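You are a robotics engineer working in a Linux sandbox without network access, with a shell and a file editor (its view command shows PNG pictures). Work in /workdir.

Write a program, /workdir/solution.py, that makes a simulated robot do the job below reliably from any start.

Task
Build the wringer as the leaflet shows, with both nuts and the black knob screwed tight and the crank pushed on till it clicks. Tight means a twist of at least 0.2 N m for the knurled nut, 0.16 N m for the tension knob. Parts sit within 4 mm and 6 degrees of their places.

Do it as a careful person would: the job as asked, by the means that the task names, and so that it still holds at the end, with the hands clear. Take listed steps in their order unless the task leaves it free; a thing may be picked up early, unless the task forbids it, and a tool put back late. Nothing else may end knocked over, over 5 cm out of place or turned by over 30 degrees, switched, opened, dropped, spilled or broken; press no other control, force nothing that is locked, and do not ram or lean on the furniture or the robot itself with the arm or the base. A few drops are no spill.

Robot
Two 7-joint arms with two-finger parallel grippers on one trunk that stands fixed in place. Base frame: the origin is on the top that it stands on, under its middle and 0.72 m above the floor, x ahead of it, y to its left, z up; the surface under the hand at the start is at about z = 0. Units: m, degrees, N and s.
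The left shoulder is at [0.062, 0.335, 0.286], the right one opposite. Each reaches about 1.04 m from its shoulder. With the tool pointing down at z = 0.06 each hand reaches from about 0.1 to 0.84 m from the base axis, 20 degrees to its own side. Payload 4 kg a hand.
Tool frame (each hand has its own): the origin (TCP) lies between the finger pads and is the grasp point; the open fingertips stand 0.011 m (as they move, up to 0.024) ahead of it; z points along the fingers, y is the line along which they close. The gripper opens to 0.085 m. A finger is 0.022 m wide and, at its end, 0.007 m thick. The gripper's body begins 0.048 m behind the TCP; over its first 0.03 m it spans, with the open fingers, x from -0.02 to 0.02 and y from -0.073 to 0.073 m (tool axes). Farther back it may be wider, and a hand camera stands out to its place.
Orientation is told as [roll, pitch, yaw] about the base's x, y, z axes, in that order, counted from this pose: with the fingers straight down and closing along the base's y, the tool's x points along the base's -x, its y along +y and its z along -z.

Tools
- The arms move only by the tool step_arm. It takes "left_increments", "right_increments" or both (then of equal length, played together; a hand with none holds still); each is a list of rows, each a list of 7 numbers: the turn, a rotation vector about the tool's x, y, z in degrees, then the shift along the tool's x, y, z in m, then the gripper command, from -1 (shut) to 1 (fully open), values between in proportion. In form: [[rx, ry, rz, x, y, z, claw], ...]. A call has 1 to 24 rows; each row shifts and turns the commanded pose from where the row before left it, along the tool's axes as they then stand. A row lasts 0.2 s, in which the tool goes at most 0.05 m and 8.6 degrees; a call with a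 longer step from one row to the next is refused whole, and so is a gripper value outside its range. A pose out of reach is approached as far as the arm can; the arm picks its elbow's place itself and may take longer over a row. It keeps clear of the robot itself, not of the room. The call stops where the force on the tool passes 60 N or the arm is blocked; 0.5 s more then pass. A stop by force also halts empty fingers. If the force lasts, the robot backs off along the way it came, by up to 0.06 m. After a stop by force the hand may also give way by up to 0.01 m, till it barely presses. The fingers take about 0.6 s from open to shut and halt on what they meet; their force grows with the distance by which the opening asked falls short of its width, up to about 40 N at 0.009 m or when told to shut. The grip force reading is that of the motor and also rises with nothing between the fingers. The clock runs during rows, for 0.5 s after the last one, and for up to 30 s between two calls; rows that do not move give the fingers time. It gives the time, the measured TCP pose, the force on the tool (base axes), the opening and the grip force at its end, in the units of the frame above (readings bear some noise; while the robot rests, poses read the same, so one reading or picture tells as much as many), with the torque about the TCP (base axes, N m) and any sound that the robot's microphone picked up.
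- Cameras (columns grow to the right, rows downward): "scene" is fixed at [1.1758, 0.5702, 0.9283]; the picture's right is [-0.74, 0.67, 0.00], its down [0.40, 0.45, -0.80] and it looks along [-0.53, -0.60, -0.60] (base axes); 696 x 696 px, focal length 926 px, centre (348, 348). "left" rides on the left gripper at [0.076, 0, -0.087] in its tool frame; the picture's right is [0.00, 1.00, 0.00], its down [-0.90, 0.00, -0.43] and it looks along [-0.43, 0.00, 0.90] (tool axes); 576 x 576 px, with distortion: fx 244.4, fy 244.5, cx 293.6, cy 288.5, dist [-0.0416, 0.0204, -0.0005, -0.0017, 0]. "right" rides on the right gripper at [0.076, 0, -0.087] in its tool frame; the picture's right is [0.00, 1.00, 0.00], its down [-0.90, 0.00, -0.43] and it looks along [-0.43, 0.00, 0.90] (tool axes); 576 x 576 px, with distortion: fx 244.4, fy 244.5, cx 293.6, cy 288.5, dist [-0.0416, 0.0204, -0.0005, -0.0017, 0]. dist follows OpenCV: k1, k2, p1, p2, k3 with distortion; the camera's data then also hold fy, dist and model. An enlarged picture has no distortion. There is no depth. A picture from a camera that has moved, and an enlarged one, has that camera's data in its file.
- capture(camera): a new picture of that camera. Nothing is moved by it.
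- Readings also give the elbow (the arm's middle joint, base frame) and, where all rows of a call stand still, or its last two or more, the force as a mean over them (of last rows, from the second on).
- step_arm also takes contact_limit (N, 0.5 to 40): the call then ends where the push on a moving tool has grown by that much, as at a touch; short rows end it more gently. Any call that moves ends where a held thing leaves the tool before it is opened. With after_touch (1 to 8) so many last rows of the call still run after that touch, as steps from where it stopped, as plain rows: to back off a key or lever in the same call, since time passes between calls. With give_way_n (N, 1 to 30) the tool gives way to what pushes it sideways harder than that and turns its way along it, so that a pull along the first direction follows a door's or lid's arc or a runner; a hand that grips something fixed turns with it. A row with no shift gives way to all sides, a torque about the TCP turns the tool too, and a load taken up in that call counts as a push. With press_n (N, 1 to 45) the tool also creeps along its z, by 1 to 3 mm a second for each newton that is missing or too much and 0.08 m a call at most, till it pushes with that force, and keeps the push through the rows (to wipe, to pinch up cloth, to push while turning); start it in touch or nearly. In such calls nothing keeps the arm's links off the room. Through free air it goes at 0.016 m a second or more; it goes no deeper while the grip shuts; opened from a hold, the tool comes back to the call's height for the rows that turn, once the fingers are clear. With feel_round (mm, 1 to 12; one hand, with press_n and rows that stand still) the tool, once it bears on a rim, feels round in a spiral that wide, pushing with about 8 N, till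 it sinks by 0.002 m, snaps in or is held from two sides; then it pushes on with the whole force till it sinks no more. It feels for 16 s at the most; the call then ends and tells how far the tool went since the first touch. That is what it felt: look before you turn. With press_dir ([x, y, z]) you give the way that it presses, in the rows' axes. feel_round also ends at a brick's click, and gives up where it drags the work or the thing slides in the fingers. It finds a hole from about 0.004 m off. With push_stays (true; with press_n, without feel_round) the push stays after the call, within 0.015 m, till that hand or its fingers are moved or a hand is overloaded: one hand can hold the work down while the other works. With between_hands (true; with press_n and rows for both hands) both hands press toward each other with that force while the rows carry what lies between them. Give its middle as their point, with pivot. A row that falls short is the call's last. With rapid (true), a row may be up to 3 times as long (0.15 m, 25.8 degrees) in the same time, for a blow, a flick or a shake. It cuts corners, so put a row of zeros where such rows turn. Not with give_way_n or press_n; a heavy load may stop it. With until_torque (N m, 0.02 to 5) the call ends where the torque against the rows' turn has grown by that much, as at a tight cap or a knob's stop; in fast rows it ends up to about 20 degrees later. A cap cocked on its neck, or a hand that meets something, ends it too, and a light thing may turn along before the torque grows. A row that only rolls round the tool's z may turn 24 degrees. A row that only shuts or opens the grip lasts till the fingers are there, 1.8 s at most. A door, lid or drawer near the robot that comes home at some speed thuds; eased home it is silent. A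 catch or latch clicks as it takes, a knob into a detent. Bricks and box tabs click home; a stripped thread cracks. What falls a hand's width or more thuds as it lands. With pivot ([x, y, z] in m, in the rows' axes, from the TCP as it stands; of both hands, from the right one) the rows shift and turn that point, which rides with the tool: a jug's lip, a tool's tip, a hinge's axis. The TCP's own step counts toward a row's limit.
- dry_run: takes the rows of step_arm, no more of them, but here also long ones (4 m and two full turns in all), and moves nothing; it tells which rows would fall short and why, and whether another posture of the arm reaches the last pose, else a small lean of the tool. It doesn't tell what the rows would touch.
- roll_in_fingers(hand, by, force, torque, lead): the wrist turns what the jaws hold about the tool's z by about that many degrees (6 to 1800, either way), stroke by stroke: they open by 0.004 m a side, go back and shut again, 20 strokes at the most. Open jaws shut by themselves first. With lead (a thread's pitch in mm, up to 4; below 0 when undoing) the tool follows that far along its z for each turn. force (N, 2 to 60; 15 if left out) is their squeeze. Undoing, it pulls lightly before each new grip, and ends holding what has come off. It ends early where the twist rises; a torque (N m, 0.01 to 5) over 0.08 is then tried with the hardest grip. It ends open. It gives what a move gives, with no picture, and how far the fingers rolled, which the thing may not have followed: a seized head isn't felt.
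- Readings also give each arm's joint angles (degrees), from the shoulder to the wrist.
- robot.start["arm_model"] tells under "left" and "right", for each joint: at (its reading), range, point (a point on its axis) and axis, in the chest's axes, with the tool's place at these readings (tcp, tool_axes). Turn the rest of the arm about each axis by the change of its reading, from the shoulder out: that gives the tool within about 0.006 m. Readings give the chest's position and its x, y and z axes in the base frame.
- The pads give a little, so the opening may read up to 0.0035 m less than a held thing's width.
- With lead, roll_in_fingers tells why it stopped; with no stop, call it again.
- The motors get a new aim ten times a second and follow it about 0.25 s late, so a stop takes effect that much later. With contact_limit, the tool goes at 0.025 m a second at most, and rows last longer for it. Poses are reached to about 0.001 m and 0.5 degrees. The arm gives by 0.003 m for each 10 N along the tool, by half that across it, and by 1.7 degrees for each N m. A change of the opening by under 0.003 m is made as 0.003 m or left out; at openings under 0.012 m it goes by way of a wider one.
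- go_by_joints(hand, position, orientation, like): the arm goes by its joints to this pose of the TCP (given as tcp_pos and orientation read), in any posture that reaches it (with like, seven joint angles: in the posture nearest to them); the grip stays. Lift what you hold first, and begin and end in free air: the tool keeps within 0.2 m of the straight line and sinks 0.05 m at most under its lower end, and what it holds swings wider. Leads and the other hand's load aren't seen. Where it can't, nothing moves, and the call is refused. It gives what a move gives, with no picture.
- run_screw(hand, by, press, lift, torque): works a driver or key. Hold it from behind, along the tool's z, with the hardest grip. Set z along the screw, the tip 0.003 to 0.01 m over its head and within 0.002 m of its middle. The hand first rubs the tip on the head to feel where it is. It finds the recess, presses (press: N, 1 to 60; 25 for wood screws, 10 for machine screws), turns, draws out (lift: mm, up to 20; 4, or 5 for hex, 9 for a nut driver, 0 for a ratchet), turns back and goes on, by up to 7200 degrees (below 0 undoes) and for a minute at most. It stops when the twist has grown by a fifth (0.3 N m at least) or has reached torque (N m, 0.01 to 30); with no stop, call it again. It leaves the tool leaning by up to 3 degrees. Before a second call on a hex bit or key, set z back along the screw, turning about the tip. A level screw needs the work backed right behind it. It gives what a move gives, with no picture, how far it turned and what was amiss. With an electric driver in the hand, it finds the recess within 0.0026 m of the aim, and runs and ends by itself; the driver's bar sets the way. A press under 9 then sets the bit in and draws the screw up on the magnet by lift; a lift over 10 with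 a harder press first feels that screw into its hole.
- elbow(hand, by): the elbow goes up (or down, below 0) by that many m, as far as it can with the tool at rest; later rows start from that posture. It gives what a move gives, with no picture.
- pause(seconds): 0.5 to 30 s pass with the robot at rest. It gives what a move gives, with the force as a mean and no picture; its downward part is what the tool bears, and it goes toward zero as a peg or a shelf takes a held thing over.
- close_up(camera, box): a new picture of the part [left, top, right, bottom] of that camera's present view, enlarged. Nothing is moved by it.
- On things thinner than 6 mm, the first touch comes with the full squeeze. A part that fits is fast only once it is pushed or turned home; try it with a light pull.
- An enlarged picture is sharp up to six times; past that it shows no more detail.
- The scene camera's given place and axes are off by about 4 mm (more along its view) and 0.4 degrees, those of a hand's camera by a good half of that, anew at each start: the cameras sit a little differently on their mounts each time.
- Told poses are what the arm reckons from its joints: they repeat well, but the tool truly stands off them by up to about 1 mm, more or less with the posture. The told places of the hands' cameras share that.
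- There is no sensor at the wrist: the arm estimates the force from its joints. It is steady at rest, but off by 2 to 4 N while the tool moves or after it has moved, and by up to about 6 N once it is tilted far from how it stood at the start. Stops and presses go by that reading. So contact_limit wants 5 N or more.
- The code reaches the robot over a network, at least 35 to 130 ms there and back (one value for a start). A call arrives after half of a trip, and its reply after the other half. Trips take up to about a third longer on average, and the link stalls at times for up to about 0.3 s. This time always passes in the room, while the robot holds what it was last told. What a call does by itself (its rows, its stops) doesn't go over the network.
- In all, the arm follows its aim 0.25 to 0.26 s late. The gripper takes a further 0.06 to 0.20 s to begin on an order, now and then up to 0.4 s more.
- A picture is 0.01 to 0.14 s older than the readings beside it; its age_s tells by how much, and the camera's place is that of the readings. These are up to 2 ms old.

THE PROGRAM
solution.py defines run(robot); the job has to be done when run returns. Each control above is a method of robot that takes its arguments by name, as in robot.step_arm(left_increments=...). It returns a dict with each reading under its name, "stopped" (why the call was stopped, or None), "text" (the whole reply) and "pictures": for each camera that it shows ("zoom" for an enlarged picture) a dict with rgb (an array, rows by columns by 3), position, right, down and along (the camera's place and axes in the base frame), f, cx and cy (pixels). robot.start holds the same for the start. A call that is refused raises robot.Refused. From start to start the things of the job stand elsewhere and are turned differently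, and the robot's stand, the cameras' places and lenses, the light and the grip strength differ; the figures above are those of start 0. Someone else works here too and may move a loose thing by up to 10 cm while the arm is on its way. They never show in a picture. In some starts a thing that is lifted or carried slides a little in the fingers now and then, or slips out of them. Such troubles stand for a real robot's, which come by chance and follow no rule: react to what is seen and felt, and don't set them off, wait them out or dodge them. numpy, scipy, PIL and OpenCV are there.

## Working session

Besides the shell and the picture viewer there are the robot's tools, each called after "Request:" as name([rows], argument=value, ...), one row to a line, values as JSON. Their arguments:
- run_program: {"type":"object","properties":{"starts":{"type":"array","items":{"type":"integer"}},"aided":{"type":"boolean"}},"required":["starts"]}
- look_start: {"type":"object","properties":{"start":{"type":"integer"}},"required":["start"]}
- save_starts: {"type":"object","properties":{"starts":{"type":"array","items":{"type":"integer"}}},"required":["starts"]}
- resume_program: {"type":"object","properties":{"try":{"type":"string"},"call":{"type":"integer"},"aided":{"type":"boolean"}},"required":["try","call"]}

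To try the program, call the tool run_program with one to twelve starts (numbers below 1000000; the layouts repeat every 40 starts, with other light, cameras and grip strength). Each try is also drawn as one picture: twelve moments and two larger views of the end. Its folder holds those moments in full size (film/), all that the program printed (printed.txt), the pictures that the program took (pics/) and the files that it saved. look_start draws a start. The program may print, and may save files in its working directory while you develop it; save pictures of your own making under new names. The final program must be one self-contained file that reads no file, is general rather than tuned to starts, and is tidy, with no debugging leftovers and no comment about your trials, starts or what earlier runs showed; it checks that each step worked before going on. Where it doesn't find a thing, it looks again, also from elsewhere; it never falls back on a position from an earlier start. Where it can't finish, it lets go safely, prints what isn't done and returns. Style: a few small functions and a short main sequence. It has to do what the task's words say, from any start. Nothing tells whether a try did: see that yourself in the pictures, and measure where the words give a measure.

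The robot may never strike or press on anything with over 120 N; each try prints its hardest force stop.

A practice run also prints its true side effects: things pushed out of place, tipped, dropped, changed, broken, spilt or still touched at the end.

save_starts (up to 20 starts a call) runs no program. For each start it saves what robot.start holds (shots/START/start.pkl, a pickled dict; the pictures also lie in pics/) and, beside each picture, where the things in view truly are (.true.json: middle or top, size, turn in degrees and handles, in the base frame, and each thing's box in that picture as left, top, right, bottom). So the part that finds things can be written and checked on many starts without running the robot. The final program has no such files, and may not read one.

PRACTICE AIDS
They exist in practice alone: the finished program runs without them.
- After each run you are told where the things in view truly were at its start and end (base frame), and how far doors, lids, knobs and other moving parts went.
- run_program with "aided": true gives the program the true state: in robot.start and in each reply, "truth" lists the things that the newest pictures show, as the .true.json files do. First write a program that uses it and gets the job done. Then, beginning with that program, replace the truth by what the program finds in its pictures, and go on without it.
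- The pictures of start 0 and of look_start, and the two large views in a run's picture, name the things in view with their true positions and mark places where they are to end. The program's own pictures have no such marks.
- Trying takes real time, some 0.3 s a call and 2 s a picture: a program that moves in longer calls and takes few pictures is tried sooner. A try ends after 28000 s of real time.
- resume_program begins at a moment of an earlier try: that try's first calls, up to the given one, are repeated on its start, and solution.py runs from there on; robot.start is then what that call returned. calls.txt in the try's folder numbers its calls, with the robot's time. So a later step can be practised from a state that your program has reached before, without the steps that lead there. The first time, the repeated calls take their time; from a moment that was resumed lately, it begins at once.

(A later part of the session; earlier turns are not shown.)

View /workdir/pics/m1.jpg

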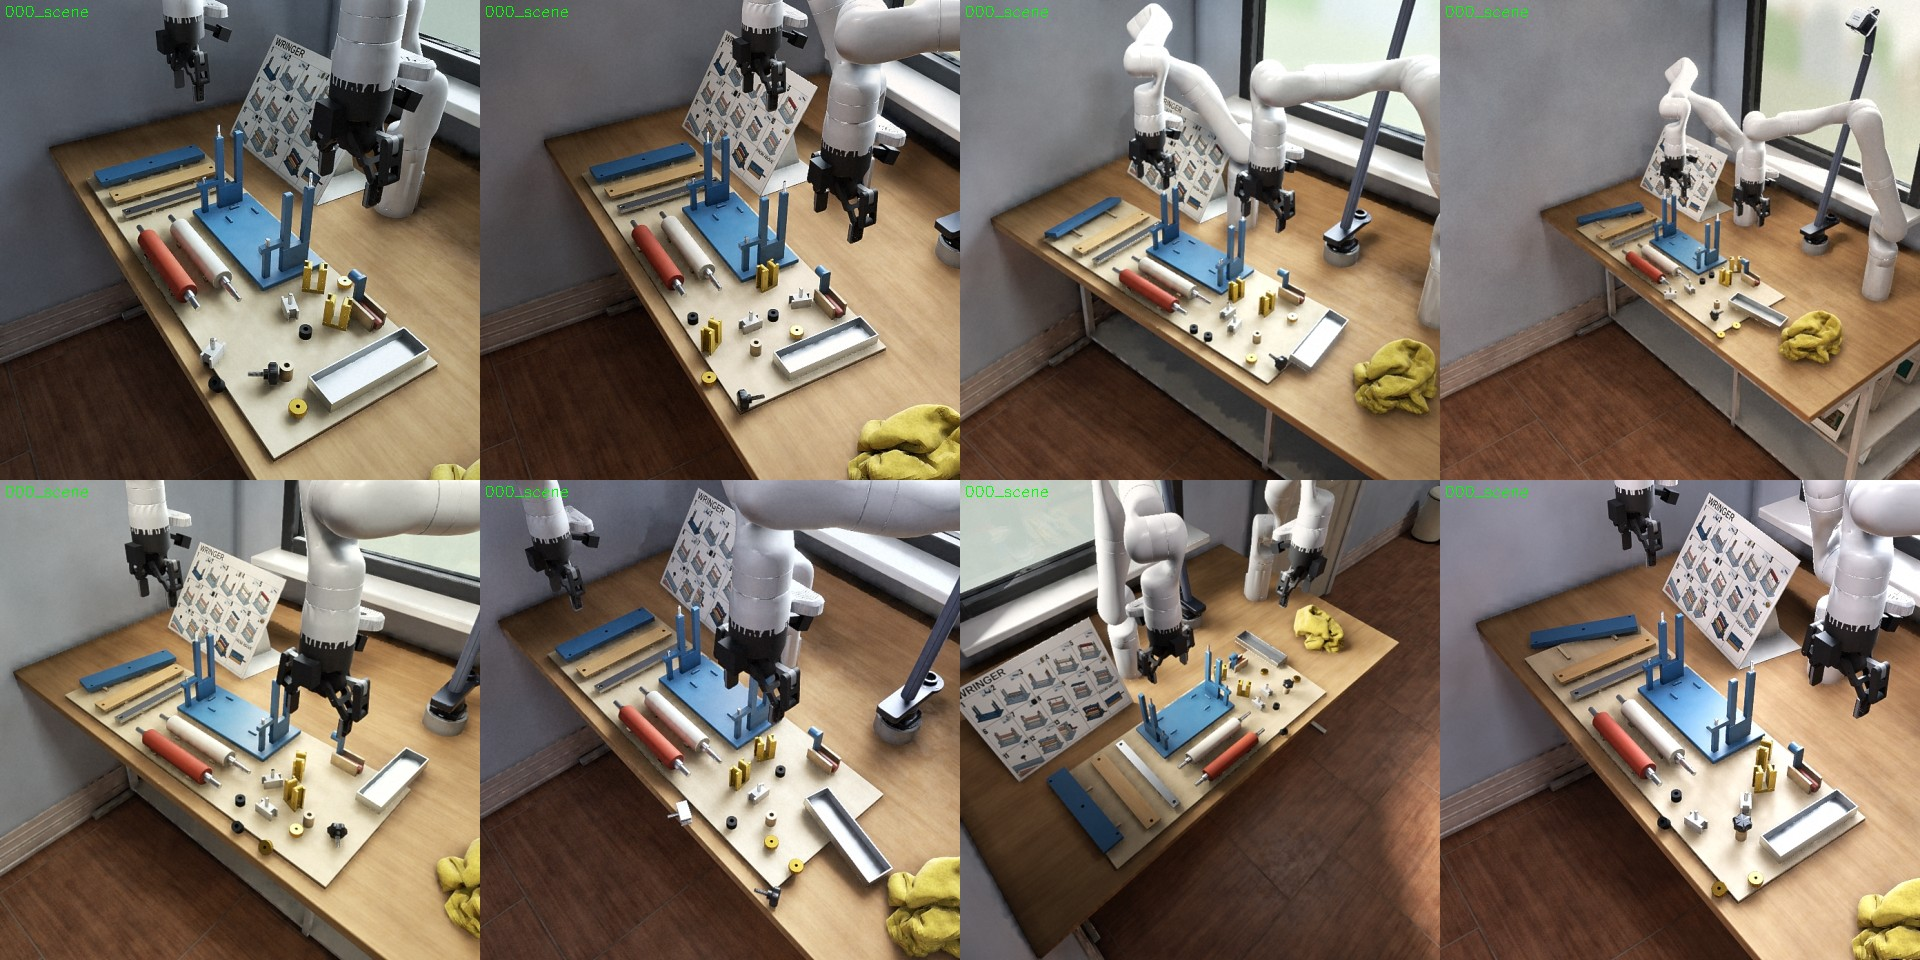

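```bash
cd /workdir; ls -la . src dev runs
```

```text
.:
total 64
drwxr-xr-x  9 agent agent  4096 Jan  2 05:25 .
drwxr-xr-x 22 root  root   4096 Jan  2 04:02 ..
drwxr-xr-x  2 agent agent  4096 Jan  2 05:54 __pycache__
drwxr-xr-x  2 agent agent  4096 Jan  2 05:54 dev
drwxr-xr-x  2 agent agent  4096 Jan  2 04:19 pics
drwxr-xr-x 12 agent agent  4096 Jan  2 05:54 runs
drwxr-xr-x 42 agent agent  4096 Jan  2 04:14 shots
-rw-r--r--  1 agent agent 17387 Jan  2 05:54 solution.py
drwxr-xr-x  2 agent agent  4096 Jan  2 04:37 src
drwxr-xr-x  3 agent agent  4096 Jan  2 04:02 start0
-rw-r--r--  1 agent agent   594 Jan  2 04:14 tab.py

dev:
total 88
drwxr-xr-x 2 agent agent 4096 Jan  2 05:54 .
drwxr-xr-x 9 agent agent 4096 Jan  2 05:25 ..
-rw-r--r-- 1 agent agent 3883 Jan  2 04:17 base.py
-rw-r--r-- 1 agent agent 1657 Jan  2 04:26 cal1.py
-rw-r--r-- 1 agent agent 6386 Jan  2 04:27 cal2.pkl
-rw-r--r-- 1 agent agent 4924 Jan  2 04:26 cal2.py
-rw-r--r-- 1 agent agent 5893 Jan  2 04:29 cal3.pkl
-rw-r--r-- 1 agent agent 1430 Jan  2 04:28 cal3.py
-rw-r--r-- 1 agent agent 5779 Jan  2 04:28 calib.py
-rw-r--r-- 1 agent agent  948 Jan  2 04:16 kin.py
-rw-r--r-- 1 agent agent  681 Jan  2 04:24 meas.py
-rw-r--r-- 1 agent agent  542 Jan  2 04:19 mont.py
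-rw-r--r-- 1 agent agent 2290 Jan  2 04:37 phys1.py
-rw-r--r-- 1 agent agent  806 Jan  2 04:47 phys2.py
-rw-r--r-- 1 agent agent 2858 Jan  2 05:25 phys3.py
-rw-r--r-- 1 agent agent 2155 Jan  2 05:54 phys4.py
-rw-r--r-- 1 agent agent 1337 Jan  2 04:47 phys_common.py
-rw-r--r-- 1 agent agent 3865 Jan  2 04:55 phys_lib.py

runs:
total 48
drwxr-xr-x 12 agent agent 4096 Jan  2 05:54 .
drwxr-xr-x  9 agent agent 4096 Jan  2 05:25 ..
drwxr-xr-x  3 agent agent 4096 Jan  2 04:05 002_start1
drwxr-xr-x  4 agent agent 4096 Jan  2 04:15 004_start0
drwxr-xr-x  4 agent agent 4096 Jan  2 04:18 005_start0
drwxr-xr-x  4 agent agent 4096 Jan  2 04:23 006_start0
drwxr-xr-x  4 agent agent 4096 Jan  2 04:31 007_start23
drwxr-xr-x  4 agent agent 4096 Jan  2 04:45 008_start23
drwxr-xr-x  3 agent agent 4096 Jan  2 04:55 009_start23
drwxr-xr-x  4 agent agent 4096 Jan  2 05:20 010_start23
drwxr-xr-x  4 agent agent 4096 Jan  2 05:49 011_start23
drwxr-xr-x  4 agent agent 4096 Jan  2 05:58 012_start23

src:
total 24
drwxr-xr-x 2 agent agent 4096 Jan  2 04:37 .
drwxr-xr-x 9 agent agent 4096 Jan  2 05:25 ..
-rw-r--r-- 1 agent agent  163 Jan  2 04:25 00_head.py
-rw-r--r-- 1 agent agent 6303 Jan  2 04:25 10_geometry.py
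-rw-r--r-- 1 agent agent 3564 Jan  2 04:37 20_parts.py
```

```bash
cd /workdir; cat src/00_head.py src/10_geometry.py src/20_parts.py
```

```text
import itertools
from functools import lru_cache

import cv2
import numpy as np
from scipy.spatial import ConvexHull
from scipy.spatial.transform import Rotation

# ---------------------------------------------------------------- geometry (mm and degrees throughout)

X, Y, Z = np.eye(3)


def unit(v):
    v = np.asarray(v, float)
    return v / np.maximum(np.linalg.norm(v, axis=-1, keepdims=True), 1e-9)


def pose(position=(0, 0, 0), axes=np.eye(3)):
    result = np.eye(4)
    result[:3, :3], result[:3, 3] = axes, position
    return result


def shift(x=0.0, y=0.0, z=0.0):
    return pose((x, y, z))


def turn(axis, degrees):
    return pose(axes=Rotation.from_rotvec(unit(axis) * np.radians(degrees)).as_matrix())


def inverse(t):
    return pose(-t[:3, :3].T @ t[:3, 3], t[:3, :3].T)


def apply(t, points):
    return np.asarray(points, float) @ t[:3, :3].T + t[:3, 3]


def twist(step):
    """The pose for a shift (first three numbers) and a rotation vector (last three)."""
    return pose(step[:3], Rotation.from_rotvec(step[3:], degrees=True).as_matrix())


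def untwist(t):
    return np.r_[t[:3, 3], Rotation.from_matrix(t[:3, :3]).as_rotvec(degrees=True)]


def angle(a, b):
    return np.degrees(np.arccos(np.clip(unit(a) @ unit(b), -1, 1)))


def swing(a, b):
    """The shortest turn that takes direction a to direction b."""
    axis = np.cross(a, b)
    if np.linalg.norm(axis) < 1e-6:
        axis = np.cross(a, (0.3, 0.5, 0.8))
    return turn(axis, angle(a, b))


def box(x, y, z, chamfer=0.0):
    """Corners of a box from its three spans; the chamfer runs round its top."""
    x, y, z = sorted(x), sorted(y), sorted(z)
    corners = [(a, b, c) for a in x for b in y for c in (z[0], z[1] - chamfer)]
    if chamfer:
        corners += [(a, b, z[1]) for a in (x[0] + chamfer, x[1] - chamfer) for b in (y[0] + chamfer, y[1] - chamfer)]
    return np.array(corners, float)


def rod(profile, at=np.eye(4), sides=24):
    """Corners of a turned piece from (height, radius) pairs along the z of `at`."""
    a = np.arange(sides) * 2 * np.pi / sides
    return apply(at, np.vstack([np.c_[r * np.cos(a), r * np.sin(a), np.full(sides, z)] for z, r in profile]))


def hull_edges(corners):
    """The face planes of a convex piece, and its edges as (start, end, normal, normal)."""
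    hull = ConvexHull(corners)
    planes = hull.equations
    same = np.abs(planes[:, None] - planes[None]).max(2) < 1e-4
    face = same.argmax(1)
    edges = [(*corners[np.delete(hull.simplices[i], k)], planes[i, :3], planes[j, :3])
             for i in range(len(planes)) for k, j in enumerate(hull.neighbors[i]) if face[i] < face[j]]
    return planes[np.unique(face)], edges


class Shape:
    """A body made of convex pieces, with sample points along its edges and round the mouths of its holes."""

    def __init__(self, pieces, holes=(), bevel=0.0, spacing=2.0):
        self.pieces, self.bevel = pieces, bevel
        hulls = [hull_edges(p) for p in pieces]
        self.planes = np.vstack([planes for planes, _ in hulls])
        self.first = np.cumsum([0] + [len(planes) for planes, _ in hulls[:-1]])
        self.corners = np.vstack(pieces)
        self.middle = (self.corners.min(0) + self.corners.max(0)) / 2
        self.radius = np.linalg.norm(self.corners - self.middle, axis=1).max()
        samples = []
        for a, b, n1, n2 in (edge for _, edges in hulls for edge in edges):
            count = max(1, round(np.linalg.norm(b - a) / spacing))
            samples += [(a + (b - a) * (i + 0.5) / count, unit(b - a), n1, n2) for i in range(count)]
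        samples = np.array(samples)
        beside = [self.distance(samples[:, 0] + 0.3 * samples[:, i] - 0.1 * samples[:, 5 - i]) < 0 for i in (2, 3)]
        covered = self.distance(samples[:, 0] + 0.3 * unit(samples[:, 2] + samples[:, 3])) < 0
        samples = samples[~(beside[0] | beside[1]) & ~covered]
        self.skin = samples[:, 0]
        crease = (samples[:, 2] * samples[:, 3]).sum(1) < 0.85
        for at, radius in holes:
            ring = apply(at, [(radius * np.cos(a), radius * np.sin(a), 0) for a in np.arange(24) * np.pi / 12])
            samples = np.vstack([samples, [(p, unit(np.cross(at[:3, 2], p - at[:3, 3])), at[:3, 2], at[:3, 2]) for p in ring]])
        self.samples = samples
        self.crease = np.r_[crease, np.ones(len(samples) - len(crease), bool)]

    def distance(self, points):
        """Roughly how far each point lies outside the body; below zero inside."""
        heights = points @ self.planes[:, :3].T + self.planes[:, 3]
        return np.maximum.reduceat(heights, self.first, axis=1).min(1)

    def hides(self, points, eye, margin=-0.3):
        """Which points have the body, grown by the margin, between them and the eye."""
        rays = eye - points
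        along = np.clip(((self.middle - points) * rays).sum(1) / (rays * rays).sum(1), 0, 1)
        near = np.linalg.norm(points + along[:, None] * rays - self.middle, axis=1) < self.radius + 3
        hidden = np.zeros(len(points), bool)
        if near.any():
            height = points[near] @ self.planes[:, :3].T + self.planes[:, 3] - margin
            climb = rays[near] @ self.planes[:, :3].T
            crossing = -height / np.where(np.abs(climb) < 1e-9, 1e-9, climb)
            enter = np.maximum.reduceat(np.where(climb < 0, crossing, 0), self.first, axis=1)
            leave = np.minimum.reduceat(np.where(climb >= 0, crossing, 1), self.first, axis=1)
            hidden[near] = (np.maximum(enter, 0) < leave).any(1)
        return hidden

    def edges_from(self, eye):
        """Points, directions and outline flags of the edges that the body shows to the eye."""
        point, tangent, n1, n2 = self.samples.transpose(1, 0, 2)
        view = unit(eye - point)
        facing1, facing2 = (view * n1).sum(1), (view * n2).sum(1)
        outline = facing1 * facing2 < 0
        shown = outline | (self.crease & (facing1 > 0.1) & (facing2 > 0.1))
        shown[shown] = ~self.hides(point[shown], eye)
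        point, tangent, n1, n2, view, outline = (a[shown] for a in (point, tangent, n1, n2, view, outline))
        sideways = unit(np.cross(tangent, view))
        flip = np.where((sideways * (n1 + n2)).sum(1) < 0, -1, 1)[:, None]
        outward = np.where(outline[:, None], sideways * flip, unit(n1 + n2))
        core = point - self.bevel * (n1 + n2) / (1 + (n1 * n2).sum(1, keepdims=True))
        return core + self.bevel * outward, tangent * flip, outline

# ---------------------------------------------------------------- the kit (each shape stands as it does in the wringer)

SIDES = (1, -1)
ALONG_Y = turn(X, -90)


def frame_shape():
    pieces = [box((-60, 85.5), (-148.5, 148.5), (11, 23.5), 1.2)]
    for s in SIDES:
        y = (s * 119, s * 131)
        pieces += [box((-31, 31), y, (23.5, 78)), box((15, 31), y, (78, 199), 2), box((-31, -15), y, (78, 199), 2),
                   box((31, 78), y, (88.5, 100.5)), box((57, 69), y, (23.5, 88.5)),
                   rod([(199, 3), (224, 3), (225, 2)], shift(-s * 23, s * 125), 12),
                   rod([(100.5, 3.9), (114, 3.9), (115, 2.9)], shift(62, s * 125), 12),
                   box((-12, 12), (s * 101, s * 106), (23.5, 28), 1)]
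        pieces += [box((t * 31, t * 35.5), (s * 58, s * 82), (23.5, 28), 1) for t in SIDES]
    return Shape(pieces, bevel=0.4, spacing=3)


def pan_shape():
    walls = [box((s * 27.3, s * 29), (-100, 100), (2, 24)) for s in SIDES]
    walls += [box((-27.3, 27.3), (s * 98.3, s * 100), (2, 24)) for s in SIDES]
    return Shape([box((-29, 29), (-100, 100), (0, 2))] + walls, spacing=4)


def lips(height):
    return [box((s * 14.6, s * 21), (t * 6.6, t * 11), (0, height)) for s in SIDES for t in SIDES]


def roller_shape(*extra):
    return Shape([rod([(-97.3, 20), (-96.3, 21), (96.3, 21), (97.3, 20)], ALONG_Y),
                  rod([(-112.8, 7), (-110.8, 9), (110.8, 9), (112.8, 7)], ALONG_Y, 16),
                  rod([(-141, 6), (141, 6)], ALONG_Y, 16), *extra], spacing=4)


def plate_shape(half_width, half_length, height, holes, bevel):
    mouths = [(shift(x, y, height), radius) for x, y, radius in holes]
    return Shape([box((-half_width, half_width), (-half_length, half_length), (0, height))], mouths, bevel, spacing=4)


def crank_shape():
    outline = ((6.2, 10), (9, 8.8), (10.2, 6), (10.2, -63.5), (9, -66.3), (6.2, -67.5))
    arm = np.array([(s * x, y, z) for s in SIDES for y in (19.2, 25.8) for x, z in outline])
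    return Shape([rod([(0, 10.5), (19.2, 10.5)], ALONG_Y), arm,
                  rod([(25.8, 10.6), (78.5, 10.6), (81.5, 8.6)], shift(z=-58.4) @ ALONG_Y)], [(turn(X, 90), 5.15)])


FRAME = frame_shape()
BOARD = Shape([box((-74, 245), (-429, 431), (0, 9))], bevel=0.4, spacing=6)
STAND = Shape([rod([(9, 11.2), (35, 11.2)], shift(153, 325))], [(shift(153, 325, 35), 5)])
CRADLE = Shape([box((s * 11 - 39.7, s * 17 - 39.7), (257, 323), (9, 40.5)) for s in SIDES], bevel=0.4)
PAN = pan_shape()
FORK = Shape([box((-14.6, 14.6), (-11, 11), (0, 8.5))] + lips(60)
             + [box((s * 6.5, s * 14.6), (-11, 11), (8.5, 60), 1.9) for s in SIDES], bevel=0.4)
DRIVE = roller_shape(rod([(141, 4.8), (158.3, 4.8), (159, 4.1)], ALONG_Y, 16))
ROLLER = roller_shape()
BLOCK = Shape([box((-14.6, 14.6), (-11, 11), (0, 21.8)), rod([(21.8, 4), (43.8, 4), (45, 2.8)], sides=16)] + lips(21.8),
              bevel=0.3, spacing=1.5)
BUFFER = Shape([rod([(0, 11), (16, 11)])], [(shift(z=16), 4.5), (turn(X, 180), 4.5)], spacing=1.5)
BAR = plate_shape(13, 136, 8, [(0, s * 125, 4.55) for s in SIDES], 0.3)
BRIDGE = plate_shape(30, 140, 14, [(-s * 23, s * 125, 3.3) for s in SIDES] + [(0, 0, 4.2)], 1)
NUT = Shape([rod([(0, 7.7), (5, 7.7)]), rod([(5, 13.5), (15, 13.5)])], [(shift(z=15), 3.3), (turn(X, 180), 3.3)], spacing=1.5)
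KNOB = Shape([rod([(0, 2.8), (0.7, 3.5), (24, 3.5)], sides=16), rod([(24, 7.7), (31, 7.7)]),
              rod([(31, 17), (32.5, 18.5), (43, 18.5), (46, 15.5)])], spacing=1.5)
FEED = plate_shape(23, 136, 8, [(0, s * 125, 4.3) for s in SIDES], 0.3)
CRANK = crank_shape()
```

```bash
cd /workdir; cat dev/phys_lib.py dev/phys_common.py; cat dev/calib.py
```

```text
import pickle
np.set_printoptions(precision=1,suppress=True,linewidth=160)
DOWN=np.diag([-1.,1.,-1.])
def down(p,yaw): return shift(*p)@turn(Z,yaw)@pose(axes=DOWN)
def posture(tool,s):
    w=tool[:3,3]-309.5*tool[:3,2]-np.array([60,s*330,285.8]);d=np.linalg.norm(w)
    if not 243<d<735:return None
    bend=np.degrees(np.arccos((d*d-420.8**2-314.4**2)/(2*420.8*314.4)))
    az=np.degrees(np.arctan2(w[1],w[0]));lean=angle(w,Z)-np.degrees(np.arccos((d*d+420.8**2-314.4**2)/(2*420.8*d)))
    rest=(turn(Z,az)@turn(Y,lean+bend))[:3,:3].T@tool[:3,:3]@np.diag([-1,-1,1])
    a,b,c=Rotation.from_matrix(rest).as_euler('ZYZ',degrees=True)
    return np.array([-s*az,lean,0,bend,s*a,b,s*c])
def tip(w):return 11+np.sqrt(57.5**2-(37-(85.4-w)/2)**2)-44
class Hand:
    def __init__(s,robot,side):s.robot,s.side,s.reply,s.opening=robot,side,robot.start,85.;s.s=1 if side=='left' else -1
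    def get(s,k):return s.reply[f'{s.side}_{k}']
    @property
    def pose(s):return pose(np.array(s.get('tcp_pos'))*1000,Rotation.from_euler('xyz',s.get('orientation'),degrees=True).as_matrix()@DOWN)
    def log(s,tag):print(f"{tag:14s} t={s.reply['time']}",s.pose[:3,3],s.get('orientation'),'F',s.get('force'),'T',s.get('ft_torque'),'w',round(s.get('grip_width')*1000,1),s.get('gripper_force'),(s.reply['stopped'] or '')[:70],[l for l in s.reply['text'].split('\n') if 'sound' in l or 'heard' in l or 'reach' in l or 'microphone' in l])
    def step(s,rows,**k):
        s.reply=s.robot.step_arm(**{s.side+'_increments':[[float(x) for x in r] for r in rows]},**k);return s.reply
    def move(s,target,speed=45,**k):
        now=s.pose;d=untwist(inverse(now)@target);n=int(max(1,np.ceil(np.linalg.norm(d[:3])/speed),np.ceil(np.linalg.norm(d[3:])/8)))
        rows=[[*(d[3:]/n),*(twist(d*i/n)[:3,:3].T@d[:3]/n/1000),s.opening/42.5-1] for i in range(n)]
        for i in range(0,n,24):
            if s.step(rows[i:i+24],**k)['stopped']:return False
        return True
    def settle(s,target):
        for i in range(3):
            s.move(target,20)
            if np.abs(untwist(inverse(s.pose)@target)*[1,1,1,2,2,2]).max()<0.5:break
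    def grip(s,w):s.opening=w;s.step([[0]*6+[w/42.5-1]])
    def jump(s,t):
        q=posture(t,s.s)
        s.reply=s.robot.go_by_joints(hand=s.side,position=[float(x) for x in t[:3,3]/1000],orientation=[float(x) for x in Rotation.from_matrix(t[:3,:3]@DOWN).as_euler('xyz',degrees=True)],like=[float(x) for x in q])
    def travel(s,t,h=340):
        def high(a):
            u=shift(z=max(0,h-a[2,3]))@a;sh=np.array([60,s.s*330,0]);d=unit((sh-u[:3,3])*[1,1,0])
            while posture(shift(*(-15*d))@u,s.s) is None and np.linalg.norm((sh-u[:3,3])[:2])>400:u=shift(*(10*d))@u
            return u
        s.move(high(s.pose));up=high(t)
        q=posture(up,s.s);q0=np.array(s.get('joint angles'));d=untwist(up@inverse(s.pose))
        if abs(q[6]-q0[6])>120:s.jump(up)
        else:s.move(up)
        s.move(t)
    def zoom(s,target,half):
        c=apply(inverse(s.pose),target)-[76,0,-87]
        v=np.array([c[1],-0.9023*c[0]-0.431*c[2],-0.431*c[0]+0.9023*c[2]])
        u=293.6+244.4*v[0]/v[2];w=288.5+244.4*v[1]/v[2];h=min(280,max(48,244.4*half/v[2]))
        u=np.clip(u,h,575-h);w=np.clip(w,h,575-h)
        return s.robot.close_up(camera=s.side,box=[int(u-h),int(w-h),int(u+h),int(w+h)])
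def scene(robot,target,half):
    c=SCENE;v=np.array([c['right'],c['down'],c['along']])@(np.array(target)/1000-c['position']);u,w=c['cx']+c['f']*v[0]/v[2],c['cy']+c['f']*v[1]/v[2];h=max(58,c['f']*half/1000/v[2])
    r=robot.close_up(camera='scene',box=[int(u-h),int(w-h),int(u+h),int(w+h)])
    for t in r.get('truth',{}).get('things',[]) if isinstance(r.get('truth'),dict) else r.get('truth',[]):
        p=np.array(t['centre'])*1000
        if np.linalg.norm(p-target)<half:print('      truth',t['name'],p-F[:3,3],t['yaw'],t['tilt'])
    return r
F=shift(400,-280,0)
def pick(h,part,grasp,w0,tag,lift=340):
    t=part@grasp;h.opening=w0
    h.travel(t@shift(z=-70));h.settle(t@shift(z=-30));h.move(t,5,contact_limit=8);h.log(tag+' down');h.grip(0);h.log(tag+' grip')
    h.move(shift(z=30)@h.pose,10);h.log(tag+' lift')
def place(h,seat,grasp,entry,w1,tag,over=3,limit=10,half=45,focus=None):
    t=F@seat@grasp;h.travel(shift(z=entry+25)@t,h=max(340,t[2,3]+entry+25));h.settle(shift(z=entry+6)@t);h.log(tag+' hover')
    h.zoom(apply(shift(z=entry)@F@seat,focus if focus is not None else [0,0,0]),half)
    h.move(shift(z=-over)@t,5,contact_limit=limit);h.log(tag+' in');print('      left to go',h.pose[:3,3]-t[:3,3])
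    if w1:
        h.grip(w1);h.move(shift(z=entry+30)@t,15,contact_limit=10);h.log(tag+' out')
def G(z,yaw,w,x=0,y=0):return down((x,y,z+tip(w)),yaw)
SCENE={'position': np.array([1.1668, 0.3191, 0.7841]), 'right': [-0.6138,  0.7894,  0.    ], 'down': [ 0.4881,  0.3795, -0.786 ], 'along': [-0.6205, -0.4825, -0.6183], 'f': 701.6, 'cx': 348.0, 'cy': 348.0}
def roll(h,tag,**k):
    h.reply=h.robot.roll_in_fingers(hand=h.side,**k);h.log(tag);print('    TEXT',[l for l in h.reply['text'].split('\n') if not l.startswith(('left','right_','chest','time'))],[k for k in h.reply if not k.startswith(('left','right_','chest','time'))]);h.opening=h.get('grip_width')*1000
# joint fit of part dimensions, poses and camera offsets on tour pictures
import sys,glob,json
exec(open('/workdir/src/00_head.py').read());exec(open('/workdir/src/10_geometry.py').read())
from scipy.spatial import cKDTree
np.set_printoptions(precision=2,suppress=True,linewidth=170)
FSIG=1
class Pic:
    def __init__(s,run,n,hand):
        f=glob.glob(f'/workdir/runs/{run:03d}_*/pics/{n:03d}_zoom.png')[0];d=json.load(open(f[:-3]+'json'))
        s.bgr=cv2.imread(f);s.name=f'{run}_{n}';s.hand=hand;s.f=d['f'];s.c=np.array([d['cx'],d['cy']])-0.5
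        A=np.c_[d['right'],d['down'],d['along']];s.T0=pose(np.array(d['position'])*1000,Rotation.from_matrix(A).as_matrix());s.T=s.T0
        lab=cv2.cvtColor(s.bgr.astype(np.float32)/255,cv2.COLOR_BGR2Lab);lab[...,1:]*=1.5
        s.img=cv2.GaussianBlur(lab,(0,0),0.8)
    def proj(s,p):
        c=apply(inverse(s.T),p);return c[:,:2]/c[:,2:]*s.f+s.c
def edges(sh,T,pic,occ=()):
    eye=pic.T[:3,3];p,t,o=sh.edges_from(apply(inverse(T),eye));P=apply(T,p);keep=np.ones(len(P),bool)
    for s2,T2 in occ:
        I=inverse(T2);keep&=~s2.hides(apply(I,P),apply(I,eye),0.5)
    uv=pic.proj(P);d=unit(pic.proj(P+t@T[:3,:3].T*0.1)-uv);n=np.c_[-d[:,1],d[:,0]]
    keep&=(uv>4).all(1)&(uv<pic.img.shape[0]-5).all(1)&(apply(inverse(pic.T),P)[:,2]>10)
    return P[keep],uv[keep],n[keep],o[keep]
def search(pic,uv,n,reach):
    k=np.arange(-int(reach)-2,int(reach)+3);t=np.c_[n[:,1],-n[:,0]];prof=0
    for a in(-2,0,2):
        g=(uv[:,None]+a*t[:,None]+k[None,:,None]*n[:,None]).astype(np.float32)
        prof=prof+cv2.remap(pic.img,g[...,0],g[...,1],cv2.INTER_LINEAR,borderMode=cv2.BORDER_REPLICATE)/3
    g=np.linalg.norm(prof[:,2:]-prof[:,:-2],axis=2)/2;a,b,c=g[:,:-2],g[:,1:-1],g[:,2:]
    peak=(b>a)&(b>=c)&(b>0.8);off=k[2:-2]+0.5*(a-c)/np.minimum(a-2*b+c,-1e-6)
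    sc=np.where(peak,np.minimum(b,8)*np.exp(-0.5*(off/(reach*0.6))**2),0);j=sc.argmax(1);i=np.arange(len(j))
    return np.where(sc[i,j]>0,off[i,j],0),np.where(sc[i,j]>0,np.minimum(b[i,j],5)/5,0)
def draw(pic,items,out=None,scale=1):
    im=cv2.resize(pic.bgr,None,fx=scale,fy=scale,interpolation=cv2.INTER_CUBIC)
    for sh,T in items:
        P,uv,n,o=edges(sh,T,pic,[x for x in items if x[0] is not sh or x[1] is not T])
        for (u,v),oo in zip(uv,o):cv2.circle(im,(int((u+.5)*scale),int((v+.5)*scale)),1,(0,255,0) if oo else (255,0,255),-1)
    cv2.putText(im,pic.name,(4,16),0,0.5,(0,0,255),1)
    return im
def sheet(ims,out,cols=3):
    while len(ims)%cols:ims.append(ims[0]*0)
    cv2.imwrite(out,np.vstack([np.hstack(ims[i:i+cols]) for i in range(0,len(ims),cols)]),[1,88])
def calibrate(objs,pics,cams,reaches,camsig=(2,0.25),quiet=False):
    """objs: dict name -> dict(build,par,free,T,sig(6),pics)"""
    for p in pics.values():
        if not hasattr(p,'e'):p.e=np.zeros(6)
    def place(p):
        if not hasattr(p,'f0'):p.f0=p.f
        p.T=p.T0@twist(cams[p.hand][:6]+p.e);p.f=p.f0*(1+cams[p.hand][6]/100)
    for it,(reach,dims) in enumerate(reaches):
        idx={};n=0
        def slot(k,m):
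            nonlocal n;idx[k]=np.arange(n,n+m);n+=m
        for h in cams:slot(h,7)
        for k in pics:slot(k,6)
        for k,o in objs.items():slot(k,6);slot((k,'d'),len(o['free']));o.setdefault('T0',o['T']);o.setdefault('par0',dict(o['par']));o['sh']=o['build'](**o['par'])
        H=np.zeros((n,n));g=np.zeros(n)
        def prior(i,val,sig):H[i,i]+=1/np.array(sig,float)**2;g[i]-=np.array(val)/np.array(sig,float)**2
        for h in cams:prior(idx[h],cams[h],[camsig[0]]*3+[camsig[1]]*3+[FSIG])
        for k,p in pics.items():prior(idx[k],p.e,[0.35]*3+[0.04]*3);place(p)
        for k,o in objs.items():
            prior(idx[k],untwist(inverse(o['T0'])@o['T']),o['sig']);prior(idx[k,'d'],[o['par'][f]-o['par0'][f] for f in o['free']],[2 if dims else 1e-3]*len(o['free']))
            alt=[o['build'](**{**o['par'],f:o['par'][f]+0.05}) for f in o['free']] if dims else []
            res=[]
            for pk in o['pics']:
                p=pics[pk];P,uv,nr,ol=edges(o['sh'],o['T'],p,[(q['sh'],q['T']) for q in objs.values() if q is not o])
                if len(P)<5:continue
                pxmm=p.f/np.median(apply(inverse(p.T),P)[:,2]);r=max(2.5,reach*pxmm);off,w=search(p,uv,nr,r)
                w=w/(1+(off/(0.35*r))**2)/(1.5*pxmm*0.5)**2*min(1,300/len(P));J=np.zeros((len(P),n));res.append(np.median(np.abs(off[w>0]))/pxmm if (w>0).any() else 9)
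                for a in range(6):
                    d=twist(np.eye(6)[a]*0.01);J[:,idx[k][a]]=((p.proj(apply(o['T']@d@inverse(o['T']),P))-uv)*nr).sum(1)/0.01
                    J[:,idx[pk][a]]=J[:,idx[p.hand][a]]=((p.proj(apply(p.T@inverse(d)@inverse(p.T),P))-uv)*nr).sum(1)/0.01
                J[:,idx[p.hand][6]]=((uv-p.c)*nr).sum(1)/100
                for a,s2 in enumerate(alt):
                    p2,t2,_=s2.edges_from(apply(inverse(o['T']),p.T[:3,3]));P2=apply(o['T'],p2);dd,j=cKDTree(P2).query(P);t2=t2[j]@o['T'][:3,:3].T
                    dv=P2[j]-P;dv-=t2*(dv*t2).sum(1,keepdims=True);dv[np.linalg.norm(dv,axis=1)>0.12]=0
                    J[:,idx[k,'d'][a]]=((p.proj(P+dv)-uv)*nr).sum(1)/0.05
                H+=J.T@(J*w[:,None]);g+=J.T@(w*off)
            o['res']=np.array(res)
        x=np.linalg.solve(H,g);sd=np.sqrt(np.diag(np.linalg.inv(H)))
        for h in cams:cams[h]=cams[h]+x[idx[h]]
        for k,p in pics.items():p.e=p.e+x[idx[k]];place(p)
        for k,o in objs.items():
            o['T']=o['T']@twist(x[idx[k]])
            for f,i in zip(o['free'],idx[k,'d']):o['par'][f]+=x[i]
            o['sh']=o['build'](**o['par'])
    for h in cams:print(h,cams[h],sd[idx[h]])
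    for k,o in objs.items():
        print(k,untwist(o['T']),'res',o['res']);print('   ',', '.join(f"{f}={o['par'][f]:.2f}({sd[i]:.2f})" for f,i in zip(o['free'],idx[k,'d'])))
```

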